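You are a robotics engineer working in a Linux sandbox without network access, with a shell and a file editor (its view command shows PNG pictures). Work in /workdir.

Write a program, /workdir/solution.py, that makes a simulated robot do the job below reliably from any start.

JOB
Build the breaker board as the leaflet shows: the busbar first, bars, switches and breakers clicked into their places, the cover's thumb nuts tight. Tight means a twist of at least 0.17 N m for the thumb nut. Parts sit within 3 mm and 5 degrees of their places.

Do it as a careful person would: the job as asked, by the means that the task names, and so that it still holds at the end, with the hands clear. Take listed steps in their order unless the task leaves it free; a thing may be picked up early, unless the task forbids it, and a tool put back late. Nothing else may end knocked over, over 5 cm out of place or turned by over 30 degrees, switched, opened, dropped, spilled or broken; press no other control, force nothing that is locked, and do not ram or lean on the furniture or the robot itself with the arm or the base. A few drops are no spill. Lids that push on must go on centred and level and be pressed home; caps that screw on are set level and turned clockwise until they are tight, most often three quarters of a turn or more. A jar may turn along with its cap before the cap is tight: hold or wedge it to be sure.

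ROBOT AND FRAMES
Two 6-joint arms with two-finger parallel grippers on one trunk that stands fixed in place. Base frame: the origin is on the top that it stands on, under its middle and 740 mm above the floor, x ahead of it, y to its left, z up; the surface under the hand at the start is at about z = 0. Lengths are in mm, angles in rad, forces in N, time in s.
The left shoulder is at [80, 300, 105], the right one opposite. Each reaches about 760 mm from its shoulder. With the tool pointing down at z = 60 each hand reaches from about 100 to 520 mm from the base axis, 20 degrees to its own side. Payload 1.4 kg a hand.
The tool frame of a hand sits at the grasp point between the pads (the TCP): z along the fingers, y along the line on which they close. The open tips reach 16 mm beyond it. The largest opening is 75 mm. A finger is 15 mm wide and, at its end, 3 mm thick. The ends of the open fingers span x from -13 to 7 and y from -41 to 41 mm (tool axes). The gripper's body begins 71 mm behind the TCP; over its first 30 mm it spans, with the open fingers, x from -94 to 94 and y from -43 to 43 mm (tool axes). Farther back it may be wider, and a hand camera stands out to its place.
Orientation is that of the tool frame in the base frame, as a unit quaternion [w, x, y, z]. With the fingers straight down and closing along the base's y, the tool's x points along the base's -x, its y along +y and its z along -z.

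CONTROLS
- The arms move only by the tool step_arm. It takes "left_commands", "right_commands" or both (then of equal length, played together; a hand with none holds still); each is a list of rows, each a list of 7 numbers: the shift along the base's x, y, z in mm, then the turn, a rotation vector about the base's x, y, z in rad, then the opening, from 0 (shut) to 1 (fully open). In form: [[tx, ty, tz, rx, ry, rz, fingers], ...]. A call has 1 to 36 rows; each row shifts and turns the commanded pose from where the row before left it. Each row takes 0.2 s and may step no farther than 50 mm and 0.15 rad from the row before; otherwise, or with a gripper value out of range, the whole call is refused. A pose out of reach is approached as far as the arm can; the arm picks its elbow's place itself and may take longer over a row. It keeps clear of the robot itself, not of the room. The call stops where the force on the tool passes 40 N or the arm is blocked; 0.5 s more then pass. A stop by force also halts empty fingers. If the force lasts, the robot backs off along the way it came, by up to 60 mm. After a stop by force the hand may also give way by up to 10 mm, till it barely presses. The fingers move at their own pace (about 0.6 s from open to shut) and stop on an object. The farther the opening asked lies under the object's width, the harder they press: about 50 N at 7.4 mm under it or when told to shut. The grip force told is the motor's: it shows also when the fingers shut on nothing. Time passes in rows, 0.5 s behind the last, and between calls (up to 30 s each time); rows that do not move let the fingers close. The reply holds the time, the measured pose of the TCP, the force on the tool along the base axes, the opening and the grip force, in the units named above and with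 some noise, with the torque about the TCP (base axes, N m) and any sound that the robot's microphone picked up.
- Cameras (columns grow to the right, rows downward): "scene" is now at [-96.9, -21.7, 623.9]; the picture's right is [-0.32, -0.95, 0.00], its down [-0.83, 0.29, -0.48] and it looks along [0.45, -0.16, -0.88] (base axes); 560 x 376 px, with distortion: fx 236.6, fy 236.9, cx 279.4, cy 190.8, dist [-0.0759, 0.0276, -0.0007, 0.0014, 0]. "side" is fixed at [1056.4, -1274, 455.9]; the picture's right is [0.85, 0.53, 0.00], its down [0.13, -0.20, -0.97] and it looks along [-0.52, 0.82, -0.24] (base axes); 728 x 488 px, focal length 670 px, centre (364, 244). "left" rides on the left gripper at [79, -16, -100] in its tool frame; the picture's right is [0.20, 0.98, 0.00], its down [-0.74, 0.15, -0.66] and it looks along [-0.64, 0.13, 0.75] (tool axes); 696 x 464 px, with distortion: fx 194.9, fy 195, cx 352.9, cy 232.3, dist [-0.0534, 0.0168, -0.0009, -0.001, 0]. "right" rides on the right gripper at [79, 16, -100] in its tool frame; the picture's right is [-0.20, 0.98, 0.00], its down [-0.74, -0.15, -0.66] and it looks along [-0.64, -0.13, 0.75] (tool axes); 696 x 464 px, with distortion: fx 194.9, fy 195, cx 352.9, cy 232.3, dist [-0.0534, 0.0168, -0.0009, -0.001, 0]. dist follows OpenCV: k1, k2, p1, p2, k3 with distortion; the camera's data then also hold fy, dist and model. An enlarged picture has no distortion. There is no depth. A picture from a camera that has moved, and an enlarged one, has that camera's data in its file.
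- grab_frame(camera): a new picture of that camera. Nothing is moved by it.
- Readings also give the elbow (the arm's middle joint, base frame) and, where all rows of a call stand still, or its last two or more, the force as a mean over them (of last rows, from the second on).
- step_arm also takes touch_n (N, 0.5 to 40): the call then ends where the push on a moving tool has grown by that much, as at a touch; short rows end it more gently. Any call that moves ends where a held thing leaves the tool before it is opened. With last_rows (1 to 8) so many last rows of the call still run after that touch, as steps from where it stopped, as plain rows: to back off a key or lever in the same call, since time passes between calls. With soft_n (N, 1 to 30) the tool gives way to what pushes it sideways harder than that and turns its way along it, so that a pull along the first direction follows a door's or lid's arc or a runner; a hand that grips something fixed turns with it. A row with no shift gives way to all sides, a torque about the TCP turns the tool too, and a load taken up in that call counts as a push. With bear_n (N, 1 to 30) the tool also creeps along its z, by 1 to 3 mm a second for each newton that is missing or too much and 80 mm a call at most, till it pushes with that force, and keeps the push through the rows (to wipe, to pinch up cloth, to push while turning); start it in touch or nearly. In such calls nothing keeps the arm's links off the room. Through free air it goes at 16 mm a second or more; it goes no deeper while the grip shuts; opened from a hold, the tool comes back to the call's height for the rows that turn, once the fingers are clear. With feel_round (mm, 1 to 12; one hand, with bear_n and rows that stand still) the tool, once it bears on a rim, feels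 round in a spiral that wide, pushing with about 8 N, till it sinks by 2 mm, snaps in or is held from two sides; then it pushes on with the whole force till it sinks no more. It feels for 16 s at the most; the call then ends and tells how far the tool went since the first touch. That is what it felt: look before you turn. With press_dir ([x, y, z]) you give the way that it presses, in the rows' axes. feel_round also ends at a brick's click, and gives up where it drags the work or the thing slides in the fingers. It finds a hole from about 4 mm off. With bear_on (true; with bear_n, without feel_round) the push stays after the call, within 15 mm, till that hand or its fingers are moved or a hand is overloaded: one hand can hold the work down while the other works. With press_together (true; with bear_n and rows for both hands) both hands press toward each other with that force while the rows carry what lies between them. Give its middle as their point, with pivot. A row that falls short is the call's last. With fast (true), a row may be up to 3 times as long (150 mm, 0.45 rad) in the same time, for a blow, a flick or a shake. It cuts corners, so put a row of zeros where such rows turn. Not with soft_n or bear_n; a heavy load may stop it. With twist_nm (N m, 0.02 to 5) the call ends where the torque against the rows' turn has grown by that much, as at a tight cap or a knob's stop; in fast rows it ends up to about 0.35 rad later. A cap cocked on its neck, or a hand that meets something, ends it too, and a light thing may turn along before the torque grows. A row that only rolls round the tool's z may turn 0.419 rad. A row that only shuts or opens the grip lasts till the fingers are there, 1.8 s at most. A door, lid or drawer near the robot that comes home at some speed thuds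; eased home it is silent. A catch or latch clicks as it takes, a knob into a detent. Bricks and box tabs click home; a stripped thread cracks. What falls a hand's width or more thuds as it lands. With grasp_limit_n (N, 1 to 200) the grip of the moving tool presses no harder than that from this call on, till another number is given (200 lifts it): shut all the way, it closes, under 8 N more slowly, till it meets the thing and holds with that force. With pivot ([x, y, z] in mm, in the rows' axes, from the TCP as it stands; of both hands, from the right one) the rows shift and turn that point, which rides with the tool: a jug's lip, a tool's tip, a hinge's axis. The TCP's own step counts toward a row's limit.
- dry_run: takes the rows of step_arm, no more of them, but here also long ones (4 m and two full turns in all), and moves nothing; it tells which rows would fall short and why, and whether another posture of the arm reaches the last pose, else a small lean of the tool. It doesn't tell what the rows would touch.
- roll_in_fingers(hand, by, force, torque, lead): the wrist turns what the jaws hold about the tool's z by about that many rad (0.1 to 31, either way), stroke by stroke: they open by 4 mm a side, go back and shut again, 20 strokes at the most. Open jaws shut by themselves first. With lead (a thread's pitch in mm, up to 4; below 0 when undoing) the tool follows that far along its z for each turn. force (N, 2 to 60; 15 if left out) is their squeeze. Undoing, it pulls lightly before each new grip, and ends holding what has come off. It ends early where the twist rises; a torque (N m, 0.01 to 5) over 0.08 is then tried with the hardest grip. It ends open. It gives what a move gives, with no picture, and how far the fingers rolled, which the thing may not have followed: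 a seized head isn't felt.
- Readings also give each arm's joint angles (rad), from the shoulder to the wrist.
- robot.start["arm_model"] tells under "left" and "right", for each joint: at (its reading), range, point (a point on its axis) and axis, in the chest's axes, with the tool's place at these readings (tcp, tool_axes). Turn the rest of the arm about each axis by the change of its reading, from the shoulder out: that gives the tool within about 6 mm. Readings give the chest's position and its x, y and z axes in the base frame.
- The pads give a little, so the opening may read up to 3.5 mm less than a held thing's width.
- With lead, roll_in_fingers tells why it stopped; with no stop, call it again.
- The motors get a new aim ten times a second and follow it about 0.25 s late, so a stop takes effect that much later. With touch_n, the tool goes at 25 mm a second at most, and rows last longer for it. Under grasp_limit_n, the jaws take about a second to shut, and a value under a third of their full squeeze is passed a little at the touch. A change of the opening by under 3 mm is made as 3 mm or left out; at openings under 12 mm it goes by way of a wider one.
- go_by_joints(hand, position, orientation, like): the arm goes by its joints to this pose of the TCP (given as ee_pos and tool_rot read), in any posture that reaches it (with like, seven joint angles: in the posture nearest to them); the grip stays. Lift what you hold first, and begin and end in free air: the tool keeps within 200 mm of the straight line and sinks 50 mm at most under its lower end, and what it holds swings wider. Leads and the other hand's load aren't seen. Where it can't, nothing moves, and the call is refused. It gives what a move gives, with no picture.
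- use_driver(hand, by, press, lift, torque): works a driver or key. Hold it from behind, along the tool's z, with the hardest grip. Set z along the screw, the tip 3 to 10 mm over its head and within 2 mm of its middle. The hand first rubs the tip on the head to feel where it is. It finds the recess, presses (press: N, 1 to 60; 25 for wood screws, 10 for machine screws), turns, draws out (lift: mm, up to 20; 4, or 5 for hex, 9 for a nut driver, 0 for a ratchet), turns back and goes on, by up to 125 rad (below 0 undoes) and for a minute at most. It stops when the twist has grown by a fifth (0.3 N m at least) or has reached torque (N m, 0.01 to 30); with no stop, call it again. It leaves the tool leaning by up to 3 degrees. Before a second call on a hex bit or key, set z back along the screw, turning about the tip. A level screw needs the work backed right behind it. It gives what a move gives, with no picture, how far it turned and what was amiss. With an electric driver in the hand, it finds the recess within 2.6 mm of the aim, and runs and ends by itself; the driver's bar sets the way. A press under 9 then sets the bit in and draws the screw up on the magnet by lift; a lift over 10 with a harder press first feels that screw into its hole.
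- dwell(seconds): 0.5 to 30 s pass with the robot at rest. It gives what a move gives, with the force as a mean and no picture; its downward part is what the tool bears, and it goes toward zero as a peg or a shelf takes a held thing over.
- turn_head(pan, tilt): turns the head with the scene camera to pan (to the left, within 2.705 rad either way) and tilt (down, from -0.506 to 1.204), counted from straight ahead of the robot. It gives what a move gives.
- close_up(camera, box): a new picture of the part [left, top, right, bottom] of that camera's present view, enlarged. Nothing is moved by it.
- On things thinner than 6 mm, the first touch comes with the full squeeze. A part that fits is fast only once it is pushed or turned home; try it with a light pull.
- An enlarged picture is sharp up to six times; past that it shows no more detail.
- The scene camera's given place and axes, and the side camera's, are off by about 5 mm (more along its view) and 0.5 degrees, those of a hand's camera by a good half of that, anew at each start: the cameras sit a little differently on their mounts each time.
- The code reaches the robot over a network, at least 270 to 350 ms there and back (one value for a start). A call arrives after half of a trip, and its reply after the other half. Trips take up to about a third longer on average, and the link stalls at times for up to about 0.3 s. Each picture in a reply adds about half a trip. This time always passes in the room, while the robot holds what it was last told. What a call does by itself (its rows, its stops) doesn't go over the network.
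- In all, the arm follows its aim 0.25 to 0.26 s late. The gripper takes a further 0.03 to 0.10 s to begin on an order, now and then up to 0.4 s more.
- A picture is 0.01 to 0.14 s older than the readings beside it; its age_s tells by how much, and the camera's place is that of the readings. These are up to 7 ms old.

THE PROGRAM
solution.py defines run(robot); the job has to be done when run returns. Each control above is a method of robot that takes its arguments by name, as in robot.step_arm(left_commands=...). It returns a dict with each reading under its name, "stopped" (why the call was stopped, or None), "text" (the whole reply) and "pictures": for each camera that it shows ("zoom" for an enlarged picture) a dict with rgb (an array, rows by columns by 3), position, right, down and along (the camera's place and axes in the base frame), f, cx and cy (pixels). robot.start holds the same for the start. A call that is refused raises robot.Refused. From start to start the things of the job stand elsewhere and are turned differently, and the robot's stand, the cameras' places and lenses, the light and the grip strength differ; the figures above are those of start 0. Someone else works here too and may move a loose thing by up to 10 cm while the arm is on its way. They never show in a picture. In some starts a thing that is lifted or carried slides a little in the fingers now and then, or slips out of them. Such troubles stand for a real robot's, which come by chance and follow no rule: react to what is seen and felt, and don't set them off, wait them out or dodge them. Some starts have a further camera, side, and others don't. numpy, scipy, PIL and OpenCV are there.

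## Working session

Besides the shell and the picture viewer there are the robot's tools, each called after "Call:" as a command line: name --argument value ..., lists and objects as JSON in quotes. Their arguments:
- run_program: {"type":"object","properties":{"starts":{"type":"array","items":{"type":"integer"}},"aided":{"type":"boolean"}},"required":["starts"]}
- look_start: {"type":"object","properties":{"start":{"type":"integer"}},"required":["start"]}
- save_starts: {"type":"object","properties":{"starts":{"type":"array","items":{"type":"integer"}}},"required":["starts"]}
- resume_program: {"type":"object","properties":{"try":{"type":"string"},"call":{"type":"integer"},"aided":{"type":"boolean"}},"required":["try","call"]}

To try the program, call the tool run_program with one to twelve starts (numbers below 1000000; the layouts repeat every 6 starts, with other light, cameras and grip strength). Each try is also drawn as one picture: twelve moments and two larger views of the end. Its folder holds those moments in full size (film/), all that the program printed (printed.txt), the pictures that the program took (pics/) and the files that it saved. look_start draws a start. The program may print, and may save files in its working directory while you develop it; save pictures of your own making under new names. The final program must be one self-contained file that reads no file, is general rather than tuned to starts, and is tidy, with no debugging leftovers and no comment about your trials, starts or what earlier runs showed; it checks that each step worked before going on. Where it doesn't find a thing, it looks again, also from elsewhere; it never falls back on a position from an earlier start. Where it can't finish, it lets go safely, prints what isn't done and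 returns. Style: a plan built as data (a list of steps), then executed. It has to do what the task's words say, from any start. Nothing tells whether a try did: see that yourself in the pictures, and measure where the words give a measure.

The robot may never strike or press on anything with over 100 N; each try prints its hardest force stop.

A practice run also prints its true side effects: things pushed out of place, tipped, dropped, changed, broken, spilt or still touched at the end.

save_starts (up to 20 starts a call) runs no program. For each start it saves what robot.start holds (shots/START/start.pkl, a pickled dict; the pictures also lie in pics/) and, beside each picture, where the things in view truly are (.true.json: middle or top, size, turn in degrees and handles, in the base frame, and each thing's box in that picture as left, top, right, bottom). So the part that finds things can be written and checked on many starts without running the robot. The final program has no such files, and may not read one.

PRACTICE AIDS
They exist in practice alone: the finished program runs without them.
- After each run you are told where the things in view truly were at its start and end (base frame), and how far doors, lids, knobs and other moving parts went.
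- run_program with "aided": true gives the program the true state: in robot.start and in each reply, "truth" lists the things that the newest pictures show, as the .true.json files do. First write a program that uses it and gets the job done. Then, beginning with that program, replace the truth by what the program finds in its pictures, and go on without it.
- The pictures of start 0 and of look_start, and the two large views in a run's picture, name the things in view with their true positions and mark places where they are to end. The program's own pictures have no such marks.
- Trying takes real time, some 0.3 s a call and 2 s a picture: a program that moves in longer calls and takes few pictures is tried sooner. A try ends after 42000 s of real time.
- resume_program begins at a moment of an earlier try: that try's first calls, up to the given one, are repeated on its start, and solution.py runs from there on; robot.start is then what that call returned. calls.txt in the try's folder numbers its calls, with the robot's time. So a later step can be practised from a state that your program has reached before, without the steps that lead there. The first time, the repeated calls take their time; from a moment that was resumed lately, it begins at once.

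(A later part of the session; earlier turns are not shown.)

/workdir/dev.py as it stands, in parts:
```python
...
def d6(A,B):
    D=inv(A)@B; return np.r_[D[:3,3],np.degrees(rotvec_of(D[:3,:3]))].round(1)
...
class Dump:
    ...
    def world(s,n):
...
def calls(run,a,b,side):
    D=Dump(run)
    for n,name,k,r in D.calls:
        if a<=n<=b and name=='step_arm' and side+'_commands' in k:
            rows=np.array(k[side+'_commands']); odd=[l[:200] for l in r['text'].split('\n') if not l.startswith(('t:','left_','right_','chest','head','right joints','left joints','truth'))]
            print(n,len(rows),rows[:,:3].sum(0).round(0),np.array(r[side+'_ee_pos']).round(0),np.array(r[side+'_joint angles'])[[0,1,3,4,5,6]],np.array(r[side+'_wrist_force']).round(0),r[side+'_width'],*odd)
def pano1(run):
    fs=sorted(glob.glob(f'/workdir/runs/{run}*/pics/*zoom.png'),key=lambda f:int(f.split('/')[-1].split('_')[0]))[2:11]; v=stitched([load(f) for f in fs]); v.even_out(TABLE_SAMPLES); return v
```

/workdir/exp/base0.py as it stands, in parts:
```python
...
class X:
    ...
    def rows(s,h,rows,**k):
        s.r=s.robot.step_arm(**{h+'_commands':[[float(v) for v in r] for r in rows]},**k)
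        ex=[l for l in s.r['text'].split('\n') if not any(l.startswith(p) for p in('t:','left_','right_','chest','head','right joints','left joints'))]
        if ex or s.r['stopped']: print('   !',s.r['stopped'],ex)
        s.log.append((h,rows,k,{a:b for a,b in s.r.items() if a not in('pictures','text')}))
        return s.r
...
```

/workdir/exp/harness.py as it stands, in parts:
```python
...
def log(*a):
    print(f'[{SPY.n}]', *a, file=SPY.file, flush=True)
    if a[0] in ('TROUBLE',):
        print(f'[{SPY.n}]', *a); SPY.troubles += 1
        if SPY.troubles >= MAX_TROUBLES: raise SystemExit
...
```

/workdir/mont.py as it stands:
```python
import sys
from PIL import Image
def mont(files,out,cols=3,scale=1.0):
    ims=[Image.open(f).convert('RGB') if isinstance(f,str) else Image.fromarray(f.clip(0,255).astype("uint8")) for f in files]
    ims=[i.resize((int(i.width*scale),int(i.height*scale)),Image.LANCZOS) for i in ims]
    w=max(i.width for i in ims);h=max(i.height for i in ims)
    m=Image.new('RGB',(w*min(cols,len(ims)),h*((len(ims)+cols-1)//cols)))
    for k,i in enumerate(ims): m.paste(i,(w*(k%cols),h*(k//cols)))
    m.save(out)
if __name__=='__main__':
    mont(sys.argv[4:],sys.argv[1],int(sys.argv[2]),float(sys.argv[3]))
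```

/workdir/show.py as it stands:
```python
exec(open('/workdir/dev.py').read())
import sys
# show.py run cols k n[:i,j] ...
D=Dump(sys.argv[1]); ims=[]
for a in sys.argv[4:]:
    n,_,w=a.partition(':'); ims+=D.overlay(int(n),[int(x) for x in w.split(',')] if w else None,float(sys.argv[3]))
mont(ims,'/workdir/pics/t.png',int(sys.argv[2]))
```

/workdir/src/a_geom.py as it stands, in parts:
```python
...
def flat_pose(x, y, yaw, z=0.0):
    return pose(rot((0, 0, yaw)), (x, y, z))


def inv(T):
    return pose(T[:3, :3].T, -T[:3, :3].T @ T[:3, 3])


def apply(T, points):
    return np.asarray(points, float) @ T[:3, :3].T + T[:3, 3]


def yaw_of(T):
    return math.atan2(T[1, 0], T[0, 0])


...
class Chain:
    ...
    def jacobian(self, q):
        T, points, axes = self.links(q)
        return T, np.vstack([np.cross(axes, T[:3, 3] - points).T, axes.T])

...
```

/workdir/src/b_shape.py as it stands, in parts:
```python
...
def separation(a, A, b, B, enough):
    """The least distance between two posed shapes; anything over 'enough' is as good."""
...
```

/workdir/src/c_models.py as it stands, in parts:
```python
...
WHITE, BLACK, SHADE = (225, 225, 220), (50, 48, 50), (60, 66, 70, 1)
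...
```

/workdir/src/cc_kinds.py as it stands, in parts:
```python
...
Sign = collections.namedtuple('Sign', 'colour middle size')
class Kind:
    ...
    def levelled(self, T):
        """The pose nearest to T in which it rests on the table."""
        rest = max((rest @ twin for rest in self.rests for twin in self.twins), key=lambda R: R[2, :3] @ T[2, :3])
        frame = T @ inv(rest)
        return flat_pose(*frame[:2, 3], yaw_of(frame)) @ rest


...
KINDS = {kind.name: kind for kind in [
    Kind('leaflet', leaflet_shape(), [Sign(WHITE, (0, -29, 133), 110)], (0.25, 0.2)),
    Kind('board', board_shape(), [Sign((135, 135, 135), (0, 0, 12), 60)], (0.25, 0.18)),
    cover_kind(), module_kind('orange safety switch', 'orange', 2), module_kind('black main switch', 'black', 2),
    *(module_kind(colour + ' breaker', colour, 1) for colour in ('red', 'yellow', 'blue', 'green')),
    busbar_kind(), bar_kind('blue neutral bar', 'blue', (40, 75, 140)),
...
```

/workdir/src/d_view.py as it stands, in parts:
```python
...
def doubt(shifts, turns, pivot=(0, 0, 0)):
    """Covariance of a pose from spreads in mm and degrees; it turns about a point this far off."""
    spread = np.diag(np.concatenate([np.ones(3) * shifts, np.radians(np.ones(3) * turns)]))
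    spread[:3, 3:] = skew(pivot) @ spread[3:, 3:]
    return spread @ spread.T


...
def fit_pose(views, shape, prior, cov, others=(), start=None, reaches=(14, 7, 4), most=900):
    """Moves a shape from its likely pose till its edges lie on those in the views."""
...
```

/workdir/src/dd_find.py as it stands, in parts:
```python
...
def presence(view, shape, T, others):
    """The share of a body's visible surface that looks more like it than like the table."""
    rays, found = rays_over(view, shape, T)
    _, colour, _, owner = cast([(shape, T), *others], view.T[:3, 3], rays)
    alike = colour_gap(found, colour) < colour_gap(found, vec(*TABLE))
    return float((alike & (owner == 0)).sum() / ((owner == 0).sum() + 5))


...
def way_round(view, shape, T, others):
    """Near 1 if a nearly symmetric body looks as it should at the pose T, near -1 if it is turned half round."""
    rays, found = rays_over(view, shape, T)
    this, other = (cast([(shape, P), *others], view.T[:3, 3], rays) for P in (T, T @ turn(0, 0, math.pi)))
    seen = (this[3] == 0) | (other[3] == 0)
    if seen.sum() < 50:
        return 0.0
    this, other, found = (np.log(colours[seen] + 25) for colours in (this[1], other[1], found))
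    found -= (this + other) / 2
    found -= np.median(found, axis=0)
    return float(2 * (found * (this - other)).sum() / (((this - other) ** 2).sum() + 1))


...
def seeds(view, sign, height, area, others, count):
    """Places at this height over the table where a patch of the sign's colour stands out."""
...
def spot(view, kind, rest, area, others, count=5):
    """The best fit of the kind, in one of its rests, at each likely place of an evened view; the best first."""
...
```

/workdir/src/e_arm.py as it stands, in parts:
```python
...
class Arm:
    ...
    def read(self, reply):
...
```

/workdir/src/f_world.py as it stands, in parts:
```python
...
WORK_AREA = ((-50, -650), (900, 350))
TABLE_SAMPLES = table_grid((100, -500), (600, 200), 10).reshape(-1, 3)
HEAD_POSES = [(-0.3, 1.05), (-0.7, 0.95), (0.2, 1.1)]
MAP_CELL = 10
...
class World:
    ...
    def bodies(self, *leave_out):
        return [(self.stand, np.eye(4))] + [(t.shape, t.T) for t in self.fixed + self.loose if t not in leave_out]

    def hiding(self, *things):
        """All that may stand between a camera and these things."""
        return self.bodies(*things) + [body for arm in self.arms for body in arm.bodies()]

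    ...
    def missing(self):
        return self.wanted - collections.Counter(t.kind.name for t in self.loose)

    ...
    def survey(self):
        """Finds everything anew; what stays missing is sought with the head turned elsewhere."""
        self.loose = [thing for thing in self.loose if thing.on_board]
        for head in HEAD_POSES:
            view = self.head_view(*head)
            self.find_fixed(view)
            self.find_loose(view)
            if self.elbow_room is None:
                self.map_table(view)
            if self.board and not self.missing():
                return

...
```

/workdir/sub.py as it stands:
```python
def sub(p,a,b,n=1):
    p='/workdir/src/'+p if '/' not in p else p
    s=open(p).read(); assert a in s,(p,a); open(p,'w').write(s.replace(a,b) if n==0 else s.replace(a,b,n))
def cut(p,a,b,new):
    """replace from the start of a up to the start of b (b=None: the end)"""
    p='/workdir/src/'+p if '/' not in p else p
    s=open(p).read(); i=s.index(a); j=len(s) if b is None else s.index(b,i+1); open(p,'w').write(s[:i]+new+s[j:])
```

View /workdir/pics/t.png

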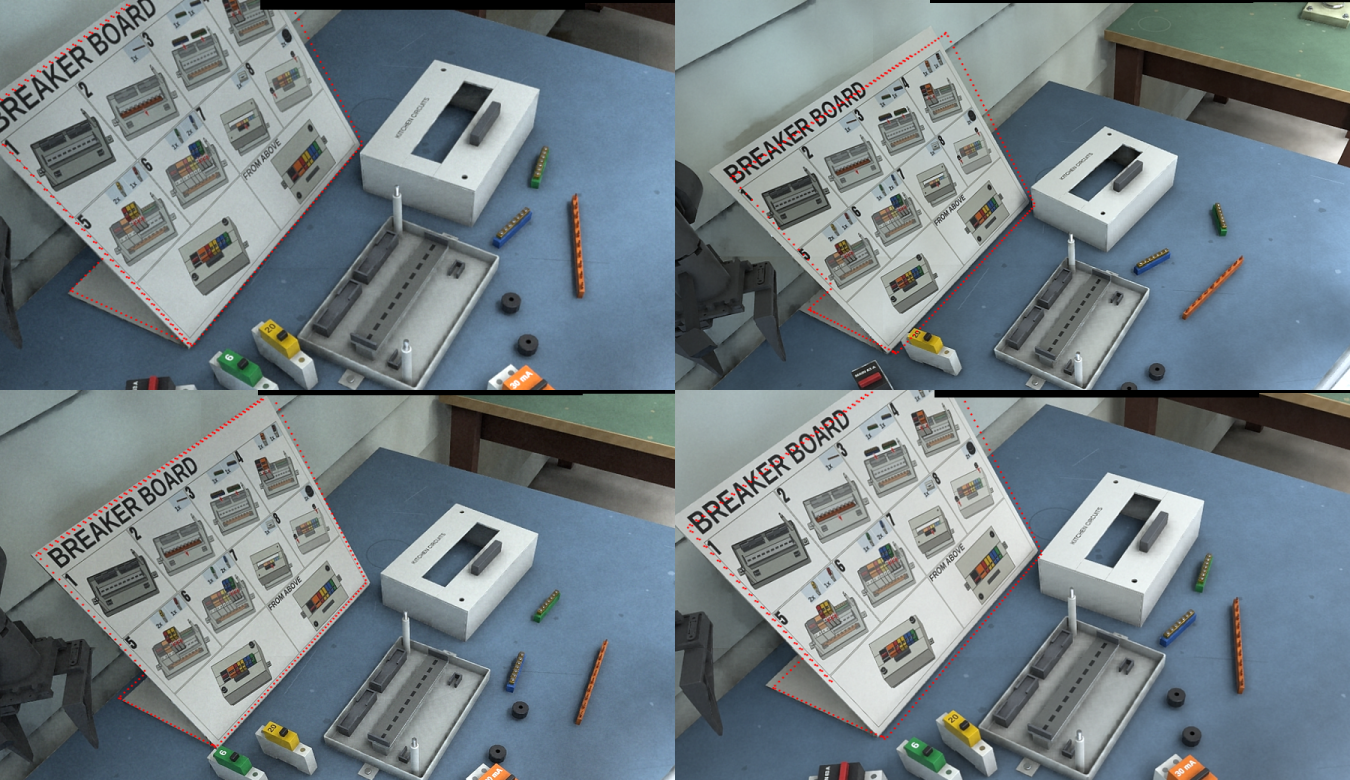

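```bash
cd /workdir && cat > /tmp/b4.py <<'E'
exec(open('/workdir/dev.py').read())
import sys
TR=[(639,34,-44),(648,-26,-46),(638,48,-46),(656,61,-46),(700,-44,-47),(739,-100,-49)]
for s in eval(sys.argv[1]):
    v=pano1(f'040_start{s}'); w=Dump(f'040_start{s}').world(15); k=KINDS['leaflet']; x,y,a=TR[s%6]; T=flat_pose(x,y,np.radians(a))
    sd=seeds(v,k.signs[0],k.signs[0].middle[2],WORK_AREA,w.hiding(),5)
    f=fit_pose([v],k.shape,T,doubt((30,30,.5),(.3,.3,8)),w.hiding(),reaches=(14,7,4,3))
    print(s,'seeds',apply(inv(T),sd)[:,:2].round().tolist(),'true',round(f.score,2),round(presence(v,k.shape,f.T,w.hiding()),2),round(way_round(v,k.shape,f.T,w.hiding()),2),'fits',[(round(f.score,2),d6(T,f.T)[[0,1,5]].round().tolist()) for f in spot(v,k,k.rests[0],WORK_AREA,w.hiding())])
E
python3 /tmp/b4.py "range(60,66)" > o1.txt & python3 /tmp/b4.py "range(66,72)"; wait; cat o1.txt
```

```text
66 seeds [[-34.0, -66.0], [-6.0, -708.0]] true 0.59 0.94 -0.25 fits [(0.62, [-2.0, 8.0, -0.0])]
67 seeds [[-12.0, -60.0], [37.0, -662.0], [-355.0, -474.0]] true 0.26 0.9 -0.41 fits [(0.59, [8.0, 15.0, -1.0]), (0.13, [57.0, -743.0, 167.0])]
68 seeds [[-11.0, -66.0], [39.0, -727.0]] true 0.52 0.89 -0.51 fits [(0.31, [-0.0, -7.0, 179.0]), (0.12, [107.0, -802.0, 166.0])]
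69 seeds [[-43.0, -99.0], [46.0, -739.0]] true 0.46 0.92 -0.36 fits [(0.46, [2.0, 7.0, -0.0])]
70 seeds [[-12.0, -55.0], [-77.0, -709.0]] true 0.39 0.96 -0.09 fits [(0.57, [-10.0, 5.0, 0.0])]
71 seeds [[-17.0, -83.0], [-111.0, -694.0]] true 0.46 0.97 0.13 fits [(0.47, [-2.0, -2.0, 1.0])]
60 seeds [[80.0, -204.0], [92.0, -671.0], [-334.0, -528.0]] true 0.55 0.83 -0.37 fits [(0.27, [282.0, -103.0, 91.0]), (0.08, [54.0, -789.0, 170.0]), (0.02, [-219.0, -463.0, 15.0])]
61 seeds [[-3.0, -50.0], [27.0, -652.0], [-595.0, -128.0]] true 0.51 0.95 -0.22 fits [(0.52, [4.0, 5.0, -1.0]), (0.21, [-674.0, -25.0, 75.0])]
62 seeds [[-31.0, -67.0], [0.0, -727.0]] true 0.55 0.95 -0.28 fits [(0.58, [-6.0, -3.0, 0.0]), (0.06, [-127.0, -822.0, -131.0])]
63 seeds [[-43.0, -99.0], [104.0, -718.0], [-308.0, -550.0]] true 0.46 0.9 -0.47 fits [(0.33, [-7.0, 9.0, 180.0]), (0.04, [-292.0, -430.0, -101.0])]
64 seeds [[-31.0, -75.0], [-68.0, -699.0]] true 0.5 0.94 -0.18 fits [(0.53, [-13.0, -7.0, 1.0]), (0.07, [-40.0, -841.0, -60.0])]
65 seeds [[-28.0, -74.0], [-140.0, -705.0]] true 0.44 0.96 0.03 fits [(0.45, [-5.0, -3.0, 1.0])]
```

```bash
cd /workdir && python3 - <<'E'
from sub import *
sub('dd_find.py',"    if seen.sum() < 50:\n","    if seen.sum() < 50 or ((this[3] == 0) & (other[3] == 0)).sum() < 0.7 * seen.sum():\n")
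sub('cc_kinds.py',"[Sign(WHITE, (0, -29, 133), 110)], (0.25, 0.2)","[Sign(WHITE, (0, -55, 80), 100)], (0.35, 0.2)")
sub('f_world.py',"if self.board and not self.missing():","if len(self.fixed) > 1 and not self.missing():")
sub('f_world.py',"(0.2, 1.1)]","(0.2, 0.95)]")
E
python3 /tmp/b4.py "range(60,66)" > o1.txt & python3 /tmp/b4.py "range(66,72)"; wait; cat o1.txt;  ./lg 040 62 118 137 'truth|find'; ./lg 040 67 312 400 'truth|find|lined|dipped|press'| head -32
```

```text
66 seeds [[-48.0, -42.0], [55.0, -707.0]] true 0.59 0.94 -0.25 fits [(0.61, [-2.0, 8.0, -0.0])]
67 seeds [[-25.0, -43.0], [83.0, -668.0], [-344.0, -481.0]] true 0.26 0.9 -0.41 fits [(0.59, [8.0, 15.0, -1.0]), (0.13, [57.0, -743.0, 167.0]), (0.04, [-374.0, -526.0, -134.0])]
68 seeds [[-1.0, -52.0], [259.0, -268.0], [99.0, -722.0], [-292.0, -570.0]] true 0.52 0.89 -0.51 fits [(0.32, [-0.0, -7.0, 179.0]), (0.13, [295.0, -145.0, 101.0]), (0.03, [-368.0, -581.0, -123.0])]
69 seeds [[-66.0, -66.0], [255.0, -237.0], [114.0, -744.0], [-305.0, -583.0]] true 0.46 0.92 -0.36 fits [(0.46, [2.0, 7.0, -0.0]), (0.13, [315.0, -124.0, 107.0]), (0.04, [-332.0, -548.0, -138.0])]
70 seeds [[-12.0, -40.0], [-33.0, -704.0]] true 0.39 0.96 -0.09 fits [(0.57, [-10.0, 5.0, 0.0]), (0.07, [-7.0, -782.0, 177.0])]
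71 seeds [[12.0, -62.0], [-41.0, -695.0], [-328.0, 118.0]] true 0.46 0.97 0.13 fits [(0.47, [-2.0, -2.0, 1.0]), (0.39, [-304.0, 222.0, 3.0])]
60 seeds [[196.0, -223.0], [126.0, -690.0], [-76.0, -86.0], [-322.0, -532.0]] true 0.55 0.83 -0.37 fits [(0.58, [-9.0, -2.0, 0.0]), (0.22, [285.0, -128.0, -88.0]), (0.14, [115.0, -804.0, 163.0]), (0.04, [-325.0, -524.0, -135.0])]
61 seeds [[19.0, -15.0], [74.0, -660.0], [-353.0, -490.0]] true 0.51 0.95 -0.22 fits [(0.52, [4.0, 5.0, -1.0]), (0.11, [50.0, -744.0, 167.0]), (0.07, [-370.0, -464.0, -142.0])]
62 seeds [[-54.0, -53.0], [250.0, -260.0], [55.0, -732.0]] true 0.55 0.95 -0.28 fits [(0.58, [-6.0, -3.0, 0.0]), (0.11, [295.0, -136.0, -79.0])]
63 seeds [[246.0, -229.0], [-75.0, -75.0], [149.0, -725.0], [-305.0, -565.0]] true 0.46 0.9 -0.47 fits [(0.33, [-7.0, 9.0, 180.0]), (0.14, [308.0, -119.0, 107.0]), (0.04, [-331.0, -544.0, -139.0]), (0.04, [157.0, -791.0, -12.0])]
64 seeds [[6.0, -57.0], [2.0, -703.0]] true 0.5 0.94 -0.18 fits [(0.53, [-13.0, -7.0, 1.0]), (0.11, [6.0, -779.0, 167.0])]
65 seeds [[22.0, -70.0], [-85.0, -707.0], [-328.0, 118.0]] true 0.44 0.96 0.03 fits [(0.45, [-5.0, -3.0, 1.0]), (0.29, [-395.0, 214.0, 3.0])]
[118] match board [(0.59, 1027)] [-1.6 1. 1.8 0.2 -0. 0.1] 
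[118] match blue neutral bar [(0.28, 863)] [0. -0.7 1.1 -0.7 -0.2 0.2] 
[118] seated blue neutral bar [0. -0.7 1.1 -0.7 -0.2 0.2] 
[118] STEP 2 green earth bar t=190 
[118] MOVE green earth bar [555.2 -444. ] right cost 0.1 tip [-3. 0. 5.] tilt 12 lean 0 w 12 direct 
[118] travel right [545. -432. 65.] height 145 spare 1.0 margins [10. 22.] 
[121] match green earth bar [(0.36, 943)] [7.1 -0.2 1.8 0.1 -0.5 0.2] 
[126] match green earth bar [(0.36, 902)] [0.6 -0.2 1.3 -0.1 0. -0.4] 
[135] ! step_arm stopped in row 2 (right hand): the force on the tool passed its limit at 40 N (the readings are from after the stop); the commanded pose is now the measu
[135] at grasp [3.2 -1.8 3.6 0.6 0.9 -0. ] [0.1 -0.5 4.1] 
[135] TROUBLE the fingers do not get round the green earth bar 
[137] travel right [225. -592. 120.] height 70 spare 1.0 margins [8. 22.] 
[314] match red breaker [(0.81, 617)] [3.9 1. 2.8 1. -0.7 -0.3] 
[326] match red breaker [(0.81, 616)] [0.4 0.7 0.2 0.1 -0.2 0. ] 
[327] at grasp [0.4 -0.1 -6.8 -0.1 0.1 -0. ] [-0.1 -0.2 0.4] 
[327] TROUBLE the fingers do not get round the red breaker 
[329] travel right [234. -589. 121.] height 120 spare 1.0 margins [12. 22.] 
[342] STEP 5 red breaker t=500 
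[342] MOVE red breaker [65.9 -109.1] right cost 3.0 tip [2. 0. 50.] tilt 4 lean 0 w 45 direct 
[342] travel right [66. -111. 111.] height 0 spare 0.0 margins [22. 20.] 
[355] match red breaker [(0.82, 615)] [2.3 -2.8 2.7 1.1 -0.8 -0.2] 
[367] match red breaker [(0.81, 615)] [0.3 -1.5 0.2 0. -0.1 -0.1] 
[368] at grasp [1.5 1.4 -9.4 0.1 0.9 -0.3] [-0.4 -0.6 1.1] 
[368] TROUBLE the fingers do not get round the red breaker 
[370] travel right [233. -589. 121.] height 120 spare 1.0 margins [13. 22.] 
[383] STEP 5 red breaker t=585 
[383] MOVE red breaker [65.9 -109.1] right cost 3.0 tip [0. 0. 46.] tilt 6 lean 0 w 17 [70. -110.] 
[383] travel right [72. -109. 107.] height 120 spare 1 margins [22. 16.] 
[396] match red breaker [(0.52, 434)] [-0.3 -2. 2.1 1.2 0.2 -0.1] 
```

```bash
cd /workdir && cat > /tmp/b5.py <<'E'
exec(open('/workdir/dev.py').read())
calls('040_start67',343,368,'right'); print(); calls('040_start62',126,135,'right')
E
python3 /tmp/b5.py | cut -c1-260
```

```text
343 36 [ 42. 459.  13.] [ 258. -143.  129.] [0.63 0.03 1.77 1.28 1.52 0.08] [1. 0. 1.] 61.0
344 23 [-218.   41.  -18.] [  41. -101.  114.] [ 1.6  -0.23  2.06  1.19  1.52  0.12] [-0.  1.  0.] 61.0
346 3 [0. 0. 0.] [  41. -101.  114.] [ 1.6  -0.23  2.06  1.19  1.52  0.12] [ 1.  1. -0.] 61.0
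348 3 [0. 0. 0.] [  41. -101.  114.] [ 1.6  -0.23  2.06  1.19  1.52  0.12] [0. 1. 1.] 61.0
350 3 [0. 0. 0.] [  41. -101.  114.] [ 1.6  -0.23  2.06  1.19  1.52  0.12] [0. 1. 1.] 61.0
352 3 [0. 0. 0.] [  41. -101.  114.] [ 1.6  -0.23  2.06  1.19  1.52  0.12] [0. 2. 2.] 61.0
354 3 [0. 0. 0.] [  41. -101.  114.] [ 1.6  -0.23  2.06  1.19  1.52  0.12] [-0.  2.  0.] 61.0
356 3 [ 12.   1. -16.] [  47. -100.   98.] [ 1.59 -0.23  2.12  1.11  1.54  0.09] [-0.  1.  1.] 61.0
358 3 [0. 0. 0.] [ 47. -99.  98.] [ 1.59 -0.23  2.12  1.11  1.54  0.09] [0. 1. 1.] 61.0
360 3 [0. 0. 0.] [ 47. -99.  98.] [ 1.59 -0.23  2.12  1.11  1.54  0.09] [-1.  1.  1.] 61.0
362 3 [0. 0. 0.] [  47. -100.   98.] [ 1.59 -0.23  2.12  1.11  1.54  0.09] [-1.  1.  0.] 61.0
364 3 [0. 0. 0.] [  47. -100.   98.] [ 1.59 -0.23  2.12  1.11  1.54  0.09] [-0.  1.  0.] 61.0
366 3 [0. 0. 0.] [  48. -100.   98.] [ 1.59 -0.23  2.12  1.11  1.54  0.09] [0. 0. 1.] 61.0
368 6 [ -4.   0. -35.] [  47. -100.   79.] [ 1.59 -0.2   2.17  1.05  1.53  0.1 ] [-0. -1.  1.] 61.0 right hand out of reach, approached as far as the arm can: row 4 (row 4: the arm would meet the robot's body; short by 5.0 mm and 0.0 rad)

127 6 [11. -4. -6.] [ 548. -445.   21.] [-0.29  1.11  0.53  1.33  1.71  0.6 ] [ 5. -2.  2.] 27.6
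128 2 [12. -4.  1.] [ 559. -448.   22.] [-0.29  1.09  0.56  1.27  1.71  0.6 ] [-1.  1. -1.] 27.6
129 2 [-4.  2.  3.] [ 563. -450.   29.] [-0.29  1.09  0.53  1.27  1.72  0.61] [ 2. -0.  1.] 27.6
130 2 [-12.   5. -11.] [ 554. -447.   20.] [-0.29  1.1   0.56  1.29  1.71  0.6 ] [ 1. -0.  2.] 27.6
131 2 [ 7. -3. 10.] [ 558. -448.   31.] [-0.29  1.08  0.54  1.29  1.71  0.6 ] [-2.  1. -1.] 27.6
132 2 [ -0.   2. -11.] [ 556. -447.   25.] [-0.29  1.09  0.55  1.3   1.71  0.6 ] [ 2. -0.  1.] 27.6
133 2 [ 0. -2. -2.] [ 555. -448.   20.] [-0.29  1.1   0.56  1.29  1.71  0.6 ] [4. 0. 3.] 27.6
134 2 [ 1.  2. 10.] [ 561. -449.   37.] [-0.29  1.09  0.51  1.3   1.71  0.6 ] [ 1. -0.  1.] 27.6
135 2 [ -4.  -1. -16.] [ 553. -446.   20.] [-0.29  1.09  0.56  1.29  1.71  0.6 ] [ 0. -0.  4.] 27.6 stops so far: 1, the hardest at 40 N stopped in row 2 (right hand): the force on the tool passed its limit at 40 N (the readings are from after the stop); the c
```

```bash
cd /workdir && cat > /tmp/b6.py <<'E'
exec(open('/workdir/dev.py').read())
for s in range(60,72):
    D=Dump(f'040_start{s}'); ch=D.world(20).arms[0].chain; est=[[] for _ in range(6)]; last=None; ns=[]; run=0
    for n,name,k,r in D.calls:
        if name!='step_arm' or 'right_commands' not in k: continue
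        q0=D.states[n-1]['arms'][0]['q']; q1=D.states[n]['arms'][0]['q']; rows=np.array(k['right_commands']); dq=q1-q0
        if len(rows)==2: run+=1
        elif run: ns.append(run); run=0
        if len(rows)==2 and last is not None and np.abs(r['right_wrist_force']).max()<4 and not r.get('stopped'):
            dc=np.linalg.solve(ch.jacobian(q0)[1],rows[:,:6].sum(0))
            for j in range(6):
                if abs(dq[j])>.003 and abs(last[j])>.003 and dq[j]*last[j]<0: est[j].append(abs(dc[j]-dq[j])/2*1000)
        if np.abs(rows[:,:6]).max()>0: last=dq
    print(s,' '.join(f'{np.median(e):5.1f}±{np.std(e):3.1f}({len(e):2d})' if e else '      -     ' for e in est),'settle mean %.1f max %d'%(np.mean(ns),max(ns)))
E
python3 /tmp/b6.py; ./lg 040 66 425 500 'truth|find|match' | cut -c1-110 | awk 'NR<12 || NR>34'
```

```text
60   1.4±1.6( 6)  10.9±6.2(15)  11.7±4.3( 7)  11.9±4.1( 3)  10.7±4.0( 8)  12.9±1.0( 9) settle mean 4.8 max 16
61   4.1±0.7( 2)  14.4±4.0(67)  12.1±1.1( 5)   5.8±4.1( 4)  10.9±2.6(31)  10.5±2.1(60) settle mean 4.7 max 18
62   4.3±0.6( 3)  13.7±6.4(37)  11.4±7.3(25)   8.2±4.1( 8)  11.0±3.7(15)  12.3±2.0(16) settle mean 5.0 max 24
63   2.3±0.0( 1)  18.9±7.1(13)  11.0±6.0(16)   8.4±3.8( 7)  12.5±4.2(23)  15.8±2.3(24) settle mean 4.0 max 18
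64   2.8±1.4( 5)  12.0±6.1(14)  12.0±5.8(14)   5.8±3.2( 7)  10.6±2.8(31)  10.1±1.6(60) settle mean 4.0 max 17
65   0.8±1.7( 8)   9.3±6.3(34)   8.6±6.0(21)   3.3±0.3( 6)  10.5±3.3(42)  12.2±1.2(20) settle mean 4.2 max 16
66   2.6±1.8( 5)  13.9±5.1(41)  13.0±5.4(11)  11.1±4.4(10)  11.9±3.2(28)  13.7±1.9(19) settle mean 4.3 max 17
67   3.3±1.7( 5)  12.6±4.1(49)  12.0±5.1(13)   3.7±4.3( 8)  10.8±2.5(43)  10.9±1.7(47) settle mean 4.1 max 17
68   2.3±1.7( 2)  12.8±5.4(22)   9.4±4.5(16)   8.5±3.6( 9)  11.3±3.3( 9)  12.5±1.7(15) settle mean 4.2 max 15
69   2.3±1.4( 4)  18.0±4.5(21)  10.2±6.6(19)  10.7±4.6(14)  11.3±3.0(17)  12.9±2.8(25) settle mean 4.7 max 22
70   4.0±1.2( 3)  12.5±4.2(41)  12.4±4.6(12)  11.1±0.6( 3)  10.9±2.6(34)  10.5±1.9(66) settle mean 4.5 max 20
71   1.1±2.0( 3)  15.1±6.3(27)  12.6±4.0(22)   7.6±4.3( 9)  10.8±2.6(37)  12.3±2.1(21) settle mean 4.2 max 18
[426] press 10 [-0.3 -0.1 9. ] [0.1 -0.2 0. ] 
[427] press 15 [0.2 0.3 17.2] [0.1 -0.2 -0. ] 
[428] press 20 [-1.6 -0.7 20.4] [0.1 -0.3 0. ] 
[429] press 25 [-2.3 -0.9 24.8] [0.2 -0.4 -0. ] 
[430] press 30 [-0.9 -0.6 30.7] [0. -0.2 0. ] 
[431] press 35 [-1.4 -0.6 35.7] [-0.1 -0.2 -0. ] 
[432] ! step_arm stopped in row 3 (right hand): the arm was blocked; the commanded pose is now the measured on
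[432] press 40 [-1.6 0.4 38.2] [0.1 -0.1 -0. ] 
[437] press 10 [-1.2 -0.3 8.8] [0.1 -0.2 0. ] 
[438] press 15 [-1.6 -0.4 14.6] [0.1 -0.2 -0. ] 
[439] press 20 [-2.6 -0.9 20.6] [0.1 -0.3 0. ] 
[483] put down [-3.5 -0.4 14.4 -0.1 2.1 0.2] [-2.8 2.2 22.8] 
[497] TROUBLE the red breaker is not where it was 
[499] travel right [215. -595. 122.] height 145 spare 1 margins [22 22] 
```

```bash
cd /workdir && ./lg 040 66 272 425 'find|match|truth|lined|press [12]|press 30' | cut -c1-130 | head -50; echo; ./lg 040 66 466 530 'find|lined|press' | cut -c1-140 | head -30
```

```text
[274] in hand [0.5 -0. -1.3 0. -0.2 -0.1] 44.8 
[274] travel right [391. -129. 125.] height 170 spare 1.0 margins [21. 13.] 
[275] ! step_arm stopped in row 15 (right hand): the held thing left the tool; the commanded pose is now the measured one ['heard:
[275] TROUBLE a part has slipped out of the fingers 
[277] travel right [215. -595. 121.] height 230 spare 1.0 margins [1. 22.] 
[290] STEP 4 orange safety switch t=477 
[290] MOVE orange safety switch [292.8 -219. ] right cost 0.0 tip [-2. 0. 50.] tilt 4 lean 0 w 45 direct 
[290] travel right [288. -215. 111.] height 0 spare 0.0 margins [22. 20.] 
[299] at grasp [0.1 0. -0.7 0. -0.2 0.1] [-1. -0.4 0.3] 
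[303] in hand [1.8 0.5 1. 0.4 -0.1 0.1] 44.8 
[303] travel right [390. -128. 122.] height 170 spare 0.0 margins [10. 13.] 
[331] dipped [0. 0.2 1. -0.7 0.5 -0.3] [-2.8 -2.1 4.2] 
[336] ! step_arm None ['heard: snap'] 
[341] seated orange safety switch [0.1 -0. -0.2 0.1 -0. -0.4] 
[341] STEP 5 red breaker t=590 
[341] MOVE red breaker [221.1 -46.7] right cost 0.2 tip [2. 0. 50.] tilt 4 lean 0 w 45 direct 
[341] travel right [220. -45. 111.] height 145 spare 1.0 margins [8. 20.] 
[348] at grasp [1. 0. 0.6 0.2 0.1 -0.1] [-1. 0.8 0.8] 
[352] in hand [0.5 0.2 1. 0.1 -0.1 -0. ] 44.5 
[352] travel right [413. -151. 123.] height 200 spare 1.0 margins [20. 13.] 
[364] press 35 [2.4 1. 30.4] [-0.2 0.2 0. ] 
[365] press 40 [2.1 1. 37.2] [-0.3 0.2 -0. ] 
[366] ! step_arm stopped in row 3 (right hand): the force on the tool passed its limit at 42 N (the readings are from after the st
[366] press 45 [1.4 1.6 39.8] [-0. -0.1 0. ] 
[376] press 35 [-0.4 -0.1 36.1] [-0.2 -0.1 0. ] 
[377] ! step_arm stopped in row 3 (right hand): the force on the tool passed its limit at 42 N (the readings are from after the st
[377] press 40 [0.3 0.7 39. ] [0. -0.1 0. ] 
[387] press 35 [-1. -0.4 34.7] [-0.2 -0.2 -0.1] 
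[388] ! step_arm stopped in row 3 (right hand): the force on the tool passed its limit at 41 N (the readings are from after the st
[388] press 40 [-0.7 -0.1 39. ] [0. -0.1 -0. ] 
[398] press 35 [-0.7 -0.2 35.3] [-0.1 -0.1 0. ] 
[399] ! step_arm stopped in row 3 (right hand): the arm was blocked; the commanded pose is now the measured one ['stops so far: 4,
[399] press 40 [-1.6 -0.1 38.9] [0.1 -0.1 0. ] 
[409] press 35 [-0.6 -0. 35.6] [-0.1 -0.1 0. ] 
[410] ! step_arm stopped in row 3 (right hand): the arm was blocked; the commanded pose is now the measured one ['stops so far: 5,
[410] press 40 [-0.3 -0.3 39.4] [0. -0.1 0. ] 
[420] press 35 [-0.8 -0. 35.6] [-0.1 -0. 0. ] 
[421] ! step_arm stopped in row 3 (right hand): the arm was blocked; the commanded pose is now the measured one ['stops so far: 6,
[421] press 40 [-1.5 -0.1 38.3] [0. -0.1 -0. ] 

[467] TROUBLE the red breaker does not go in 
[468] truth red breaker [404.0, -156.0, 79.0] -45.0 {'tilt': 2, 'foot_top_z': [40.0, 117.0]} 
[468] travel right [281. -230. 98.] height 200 spare 1.0 margins [6. 22.] 
[469] truth red breaker [280.0, -239.0, 62.0] 17.0 {'tilt': 1, 'foot_top_z': [25.0, 100.0]} 
[479] truth red breaker [279.0, -239.0, 61.0] 17.0 {'tilt': 1, 'foot_top_z': [24.0, 99.0]} 
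[480] match red breaker [(0.73, 585)] [-0.5 0.2 -0.3 0.3 0.5 0.1] 
[480] match thumb nut [(0.74, 118)] [-0.4 0.9 -0.2 0. -0. 4.8] 
[481] truth red breaker [276.0, -240.0, 55.0] 18.0 {'tilt': 1, 'foot_top_z': [18.0, 93.0]} 
[483] truth red breaker [278.0, -239.0, 55.0] 18.0 {'tilt': 2, 'foot_top_z': [16.0, 93.0]} 
[483] put down [-3.5 -0.4 14.4 -0.1 2.1 0.2] [-2.8 2.2 22.8] 
[484] truth thumb nut [301.0, -280.0, 9.0] -62.0 {'tilt': 1, 'foot_top_z': [0.0, 19.0]} 
[485] truth red breaker [231.0, -268.0, 9.0] -157.0 {'tilt': 90, 'foot_top_z': [0.0, 17.0]} 
[485] truth thumb nut [308.0, -287.0, 9.0] -64.0 {'tilt': 0, 'foot_top_z': [0.0, 18.0]} 
[497] match red breaker [(0.04, 613)] [12.2 5.3 2.5 0.5 -0. -0.2] 
[497] TROUBLE the red breaker is not where it was 
[499] travel right [215. -595. 122.] height 145 spare 1 margins [22 22] 
[511] STEP 5 red breaker t=839 
[511] MOVE red breaker [265.4 -246.9] right cost 12.1 tip [-3. 35. 23.] tilt 90 lean 0 w 46 [288.2 -416.1] 
[511] travel right [233. -226. 67.] height 0 spare 1 margins [22 22] 
[524] match red breaker [(0.73, 496)] [-1.3 1.4 1.5 0. 0.1 -0.2] 
[524] match thumb nut [(0.71, 258)] [-1. 0.6 0.5 -0.1 -0.1 -0.1] 
```

```bash
cd /workdir && ./lg 040 66 352 372 'find|press' | cut -c1-150; python3 show.py 040_start66 2 0.9 355 358
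```

```text
[352] match red breaker [(0.64, 593)] [-0.7 0.3 0.2 -0.1 0. 0. ] 
[352] in hand [0.5 0.2 1. 0.1 -0.1 -0. ] 44.5 
[352] travel right [413. -151. 123.] height 200 spare 1.0 margins [20. 13.] 
[353] truth red breaker [414.0, -160.0, 92.0] -46.0 {'tilt': 1, 'foot_top_z': [55.0, 130.0]} 
[355] match board [(0.6, 763)] [-0.5 -0.4 -0.4 0. 0. 0.1] 
[355] match red breaker [(0.54, 543)] [0.2 -0.1 -0.1 0. -0.2 0.1] 
[356] truth red breaker [410.0, -153.0, 66.0] -45.0 {'tilt': 3, 'foot_top_z': [28.0, 104.0]} 
[358] truth red breaker [409.0, -153.0, 66.0] -45.0 {'tilt': 3, 'foot_top_z': [28.0, 104.0]} 
[358] match board [(0.64, 649)] [-1. 1.1 0.7 0.2 0.2 -0. ] 
[358] match red breaker [(0.12, 432)] [1.4 0.2 0.3 0.1 -0.5 0.5] 
[358] match red breaker [(0.52, 316)] [3.1 0.1 -7.2 0.1 -3.3 0.2] 
[359] truth red breaker [408.0, -154.0, 63.0] -45.0 {'tilt': 3, 'foot_top_z': [25.0, 101.0]} 
[363] truth red breaker [409.0, -155.0, 62.0] -45.0 {'tilt': 0, 'foot_top_z': [25.0, 100.0]} 
[366] ! step_arm stopped in row 3 (right hand): the force on the tool passed its limit at 42 N (the readings are from after the stop); the commanded p
[368] truth red breaker [409.0, -155.0, 64.0] -45.0 {'tilt': 0, 'foot_top_z': [27.0, 101.0]} 
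[370] match board [(0.65, 622)] [0.4 -1.5 -0.6 -0.4 -0. 0.1] 
[370] match red breaker [(0.53, 320)] [-4.2 -1.7 1.5 -1.6 4. 0.2] 
```

View /workdir/pics/t.png

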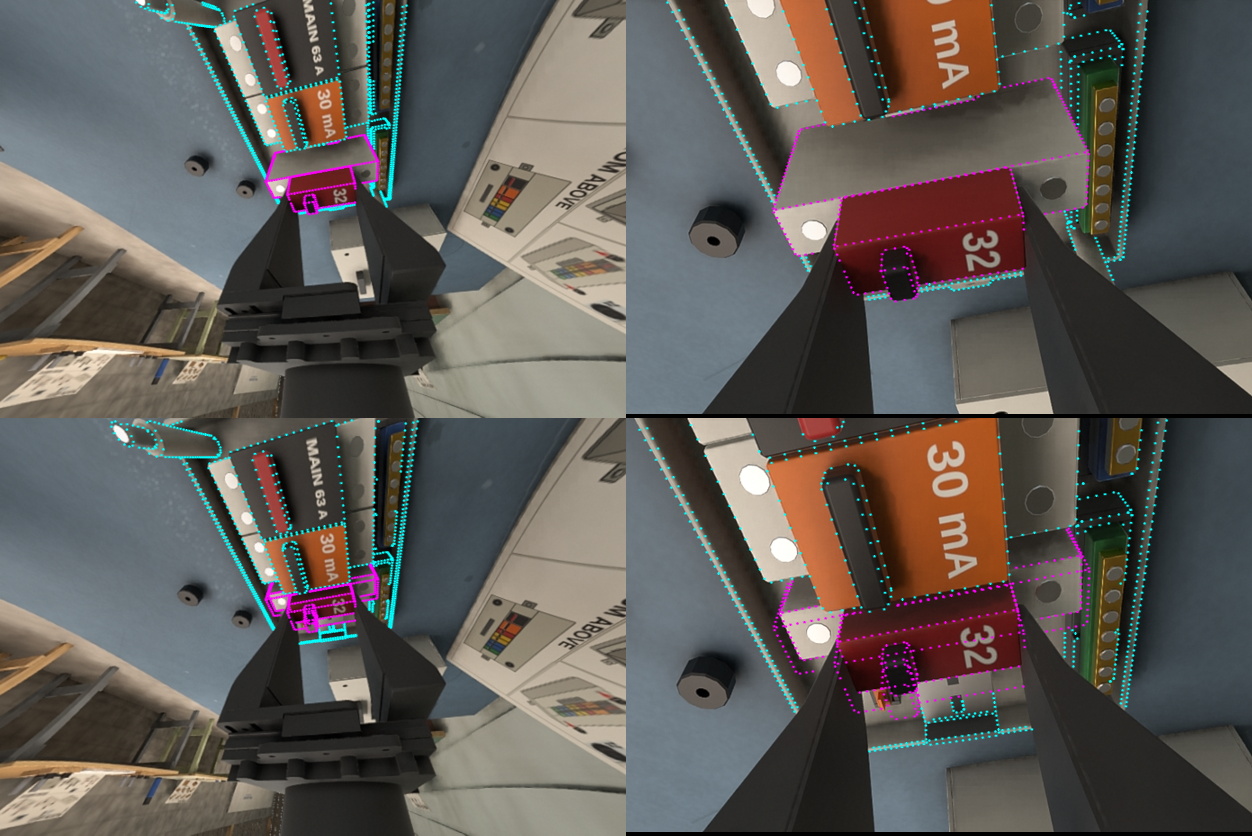

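```bash
cd /workdir && cat > /tmp/b7.py <<'E'
exec(open('/workdir/dev.py').read())
D=Dump('040_start66')
for n in (20,290,468,483,511):
    w=D.world(n); print(n,[(t.kind.name[:5],t.T[:3,3].round().tolist(),round(np.degrees(yaw_of(t.T)))) for t in w.loose if t.kind.name[:3] in('thu','red')])
w=D.world(483); th=w.arms[0].held; T=th.kind.levelled(th.T); print([round(separation(th.shape,T,s,A,40),1) for s,A in w.bodies(th)])
E
python3 /tmp/b7.py; grep "find thumb" runs/040_start66/log.txt | cut -c1-200 | head -4
```

```text
20 [('red b', [221.0, -47.0, 0.0], -54), ('thumb', [366.0, -276.0, 0.0], 27), ('thumb', [300.0, -272.0, 0.0], 11)]
290 [('red b', [221.0, -47.0, 0.0], -54), ('thumb', [366.0, -276.0, 0.0], 26), ('thumb', [34.0, 36.0, 0.0], 14)]
468 [('red b', [403.0, -150.0, 41.0], -45), ('thumb', [366.0, -276.0, 0.0], 26), ('thumb', [34.0, 36.0, 0.0], 14)]
483 [('red b', [277.0, -231.0, 0.0], 18), ('thumb', [366.0, -276.0, -0.0], 30), ('thumb', [34.0, 36.0, 0.0], 14)]
511 [('thumb', [366.0, -276.0, 0.0], -1), ('thumb', [308.0, -278.0, 0.0], 10), ('red b', [265.0, -247.0, 9.0], 21)]
[40, 40, 40, 40, 40, 40, 40, 40, 40, 40, 40, 40, 40, 40]
[16] find thumb nut [(0.83, [366.0, -276.0], [0.0, 0.0, 1.0]), (0.82, [300.0, -272.0], [-0.0, 0.0, 1.0]), (0.39, [749.0, -358.0], [0.0, -0.0, 1.0])]
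[16] find thumb nut [(0.82, [300.0, -272.0], [-0.0, 0.0, 1.0]), (0.73, [34.0, 36.0], [-0.0, -0.0, 1.0]), (0.39, [749.0, -358.0], [0.0, -0.0, 1.0])]
[290] find thumb nut [(0.84, [366.0, -276.0], [0.0, 0.0, 1.0]), (0.72, [34.0, 36.0], [-0.0, -0.0, 1.0]), (0.4, [748.0, -358.0], [-0.0, -0.0, 1.0])]
[290] find thumb nut [(0.72, [34.0, 36.0], [-0.0, -0.0, 1.0]), (0.52, [300.0, -272.0], [-0.0, 0.0, 1.0]), (0.4, [748.0, -358.0], [-0.0, -0.0, 1.0])]
```

```bash
cd /workdir && python3 - <<'E'
import re,glob,numpy as np
Z=[]
for f in sorted(glob.glob('runs/0[234]*_start*/log.txt')):
    if f[5:8]<'029': continue
    mv=''
    for l in open(f):
        if 'MOVE' in l: mv=l
        if 'put down' in l and 'TROUBLE' not in l:
            v=[float(x) for x in re.findall(r'-?\d+\.\d*',l)]; Z.append(v+[' left ' in mv])
            if abs(v[2])>6 or v[8]>12: print(f[5:16],l.strip()[:70],mv[6:40])
Z=np.array(Z); 
for s in (0,1): z=Z[Z[:,-1]==s]; print(s,len(z),np.percentile(z[:,2],[0,5,50,95,100]),np.percentile(z[:,8],[0,5,50,95,100]))
E
```

```text
029_start47 [235]   put down [ 1.4  1.2  6.2  0.3 -0.5 -0.5] [-0.3  1.9  4.5] MOVE black main switch [391.6 103.
035_start57 [230]   put down [-9.8 -0.6  6.6 -0.7  2.7 -0.1] [-0.2  1.1  2. ] MOVE black main switch [340.  165.
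040_start66 [483]   put down [-3.5 -0.4 14.4 -0.1  2.1  0.2] [-2.8  2.2 22.8] MOVE red breaker [221.1 -46.7] rig
0 62 [-2.4  -1.69  1.1   3.39 14.4 ] [-1.8   -1.     3.    10.475 22.8  ]
1 112 [-3.2 -2.  -0.5  2.2  6.6] [-0.7    0.055  2.95   5.635  6.3  ]
```

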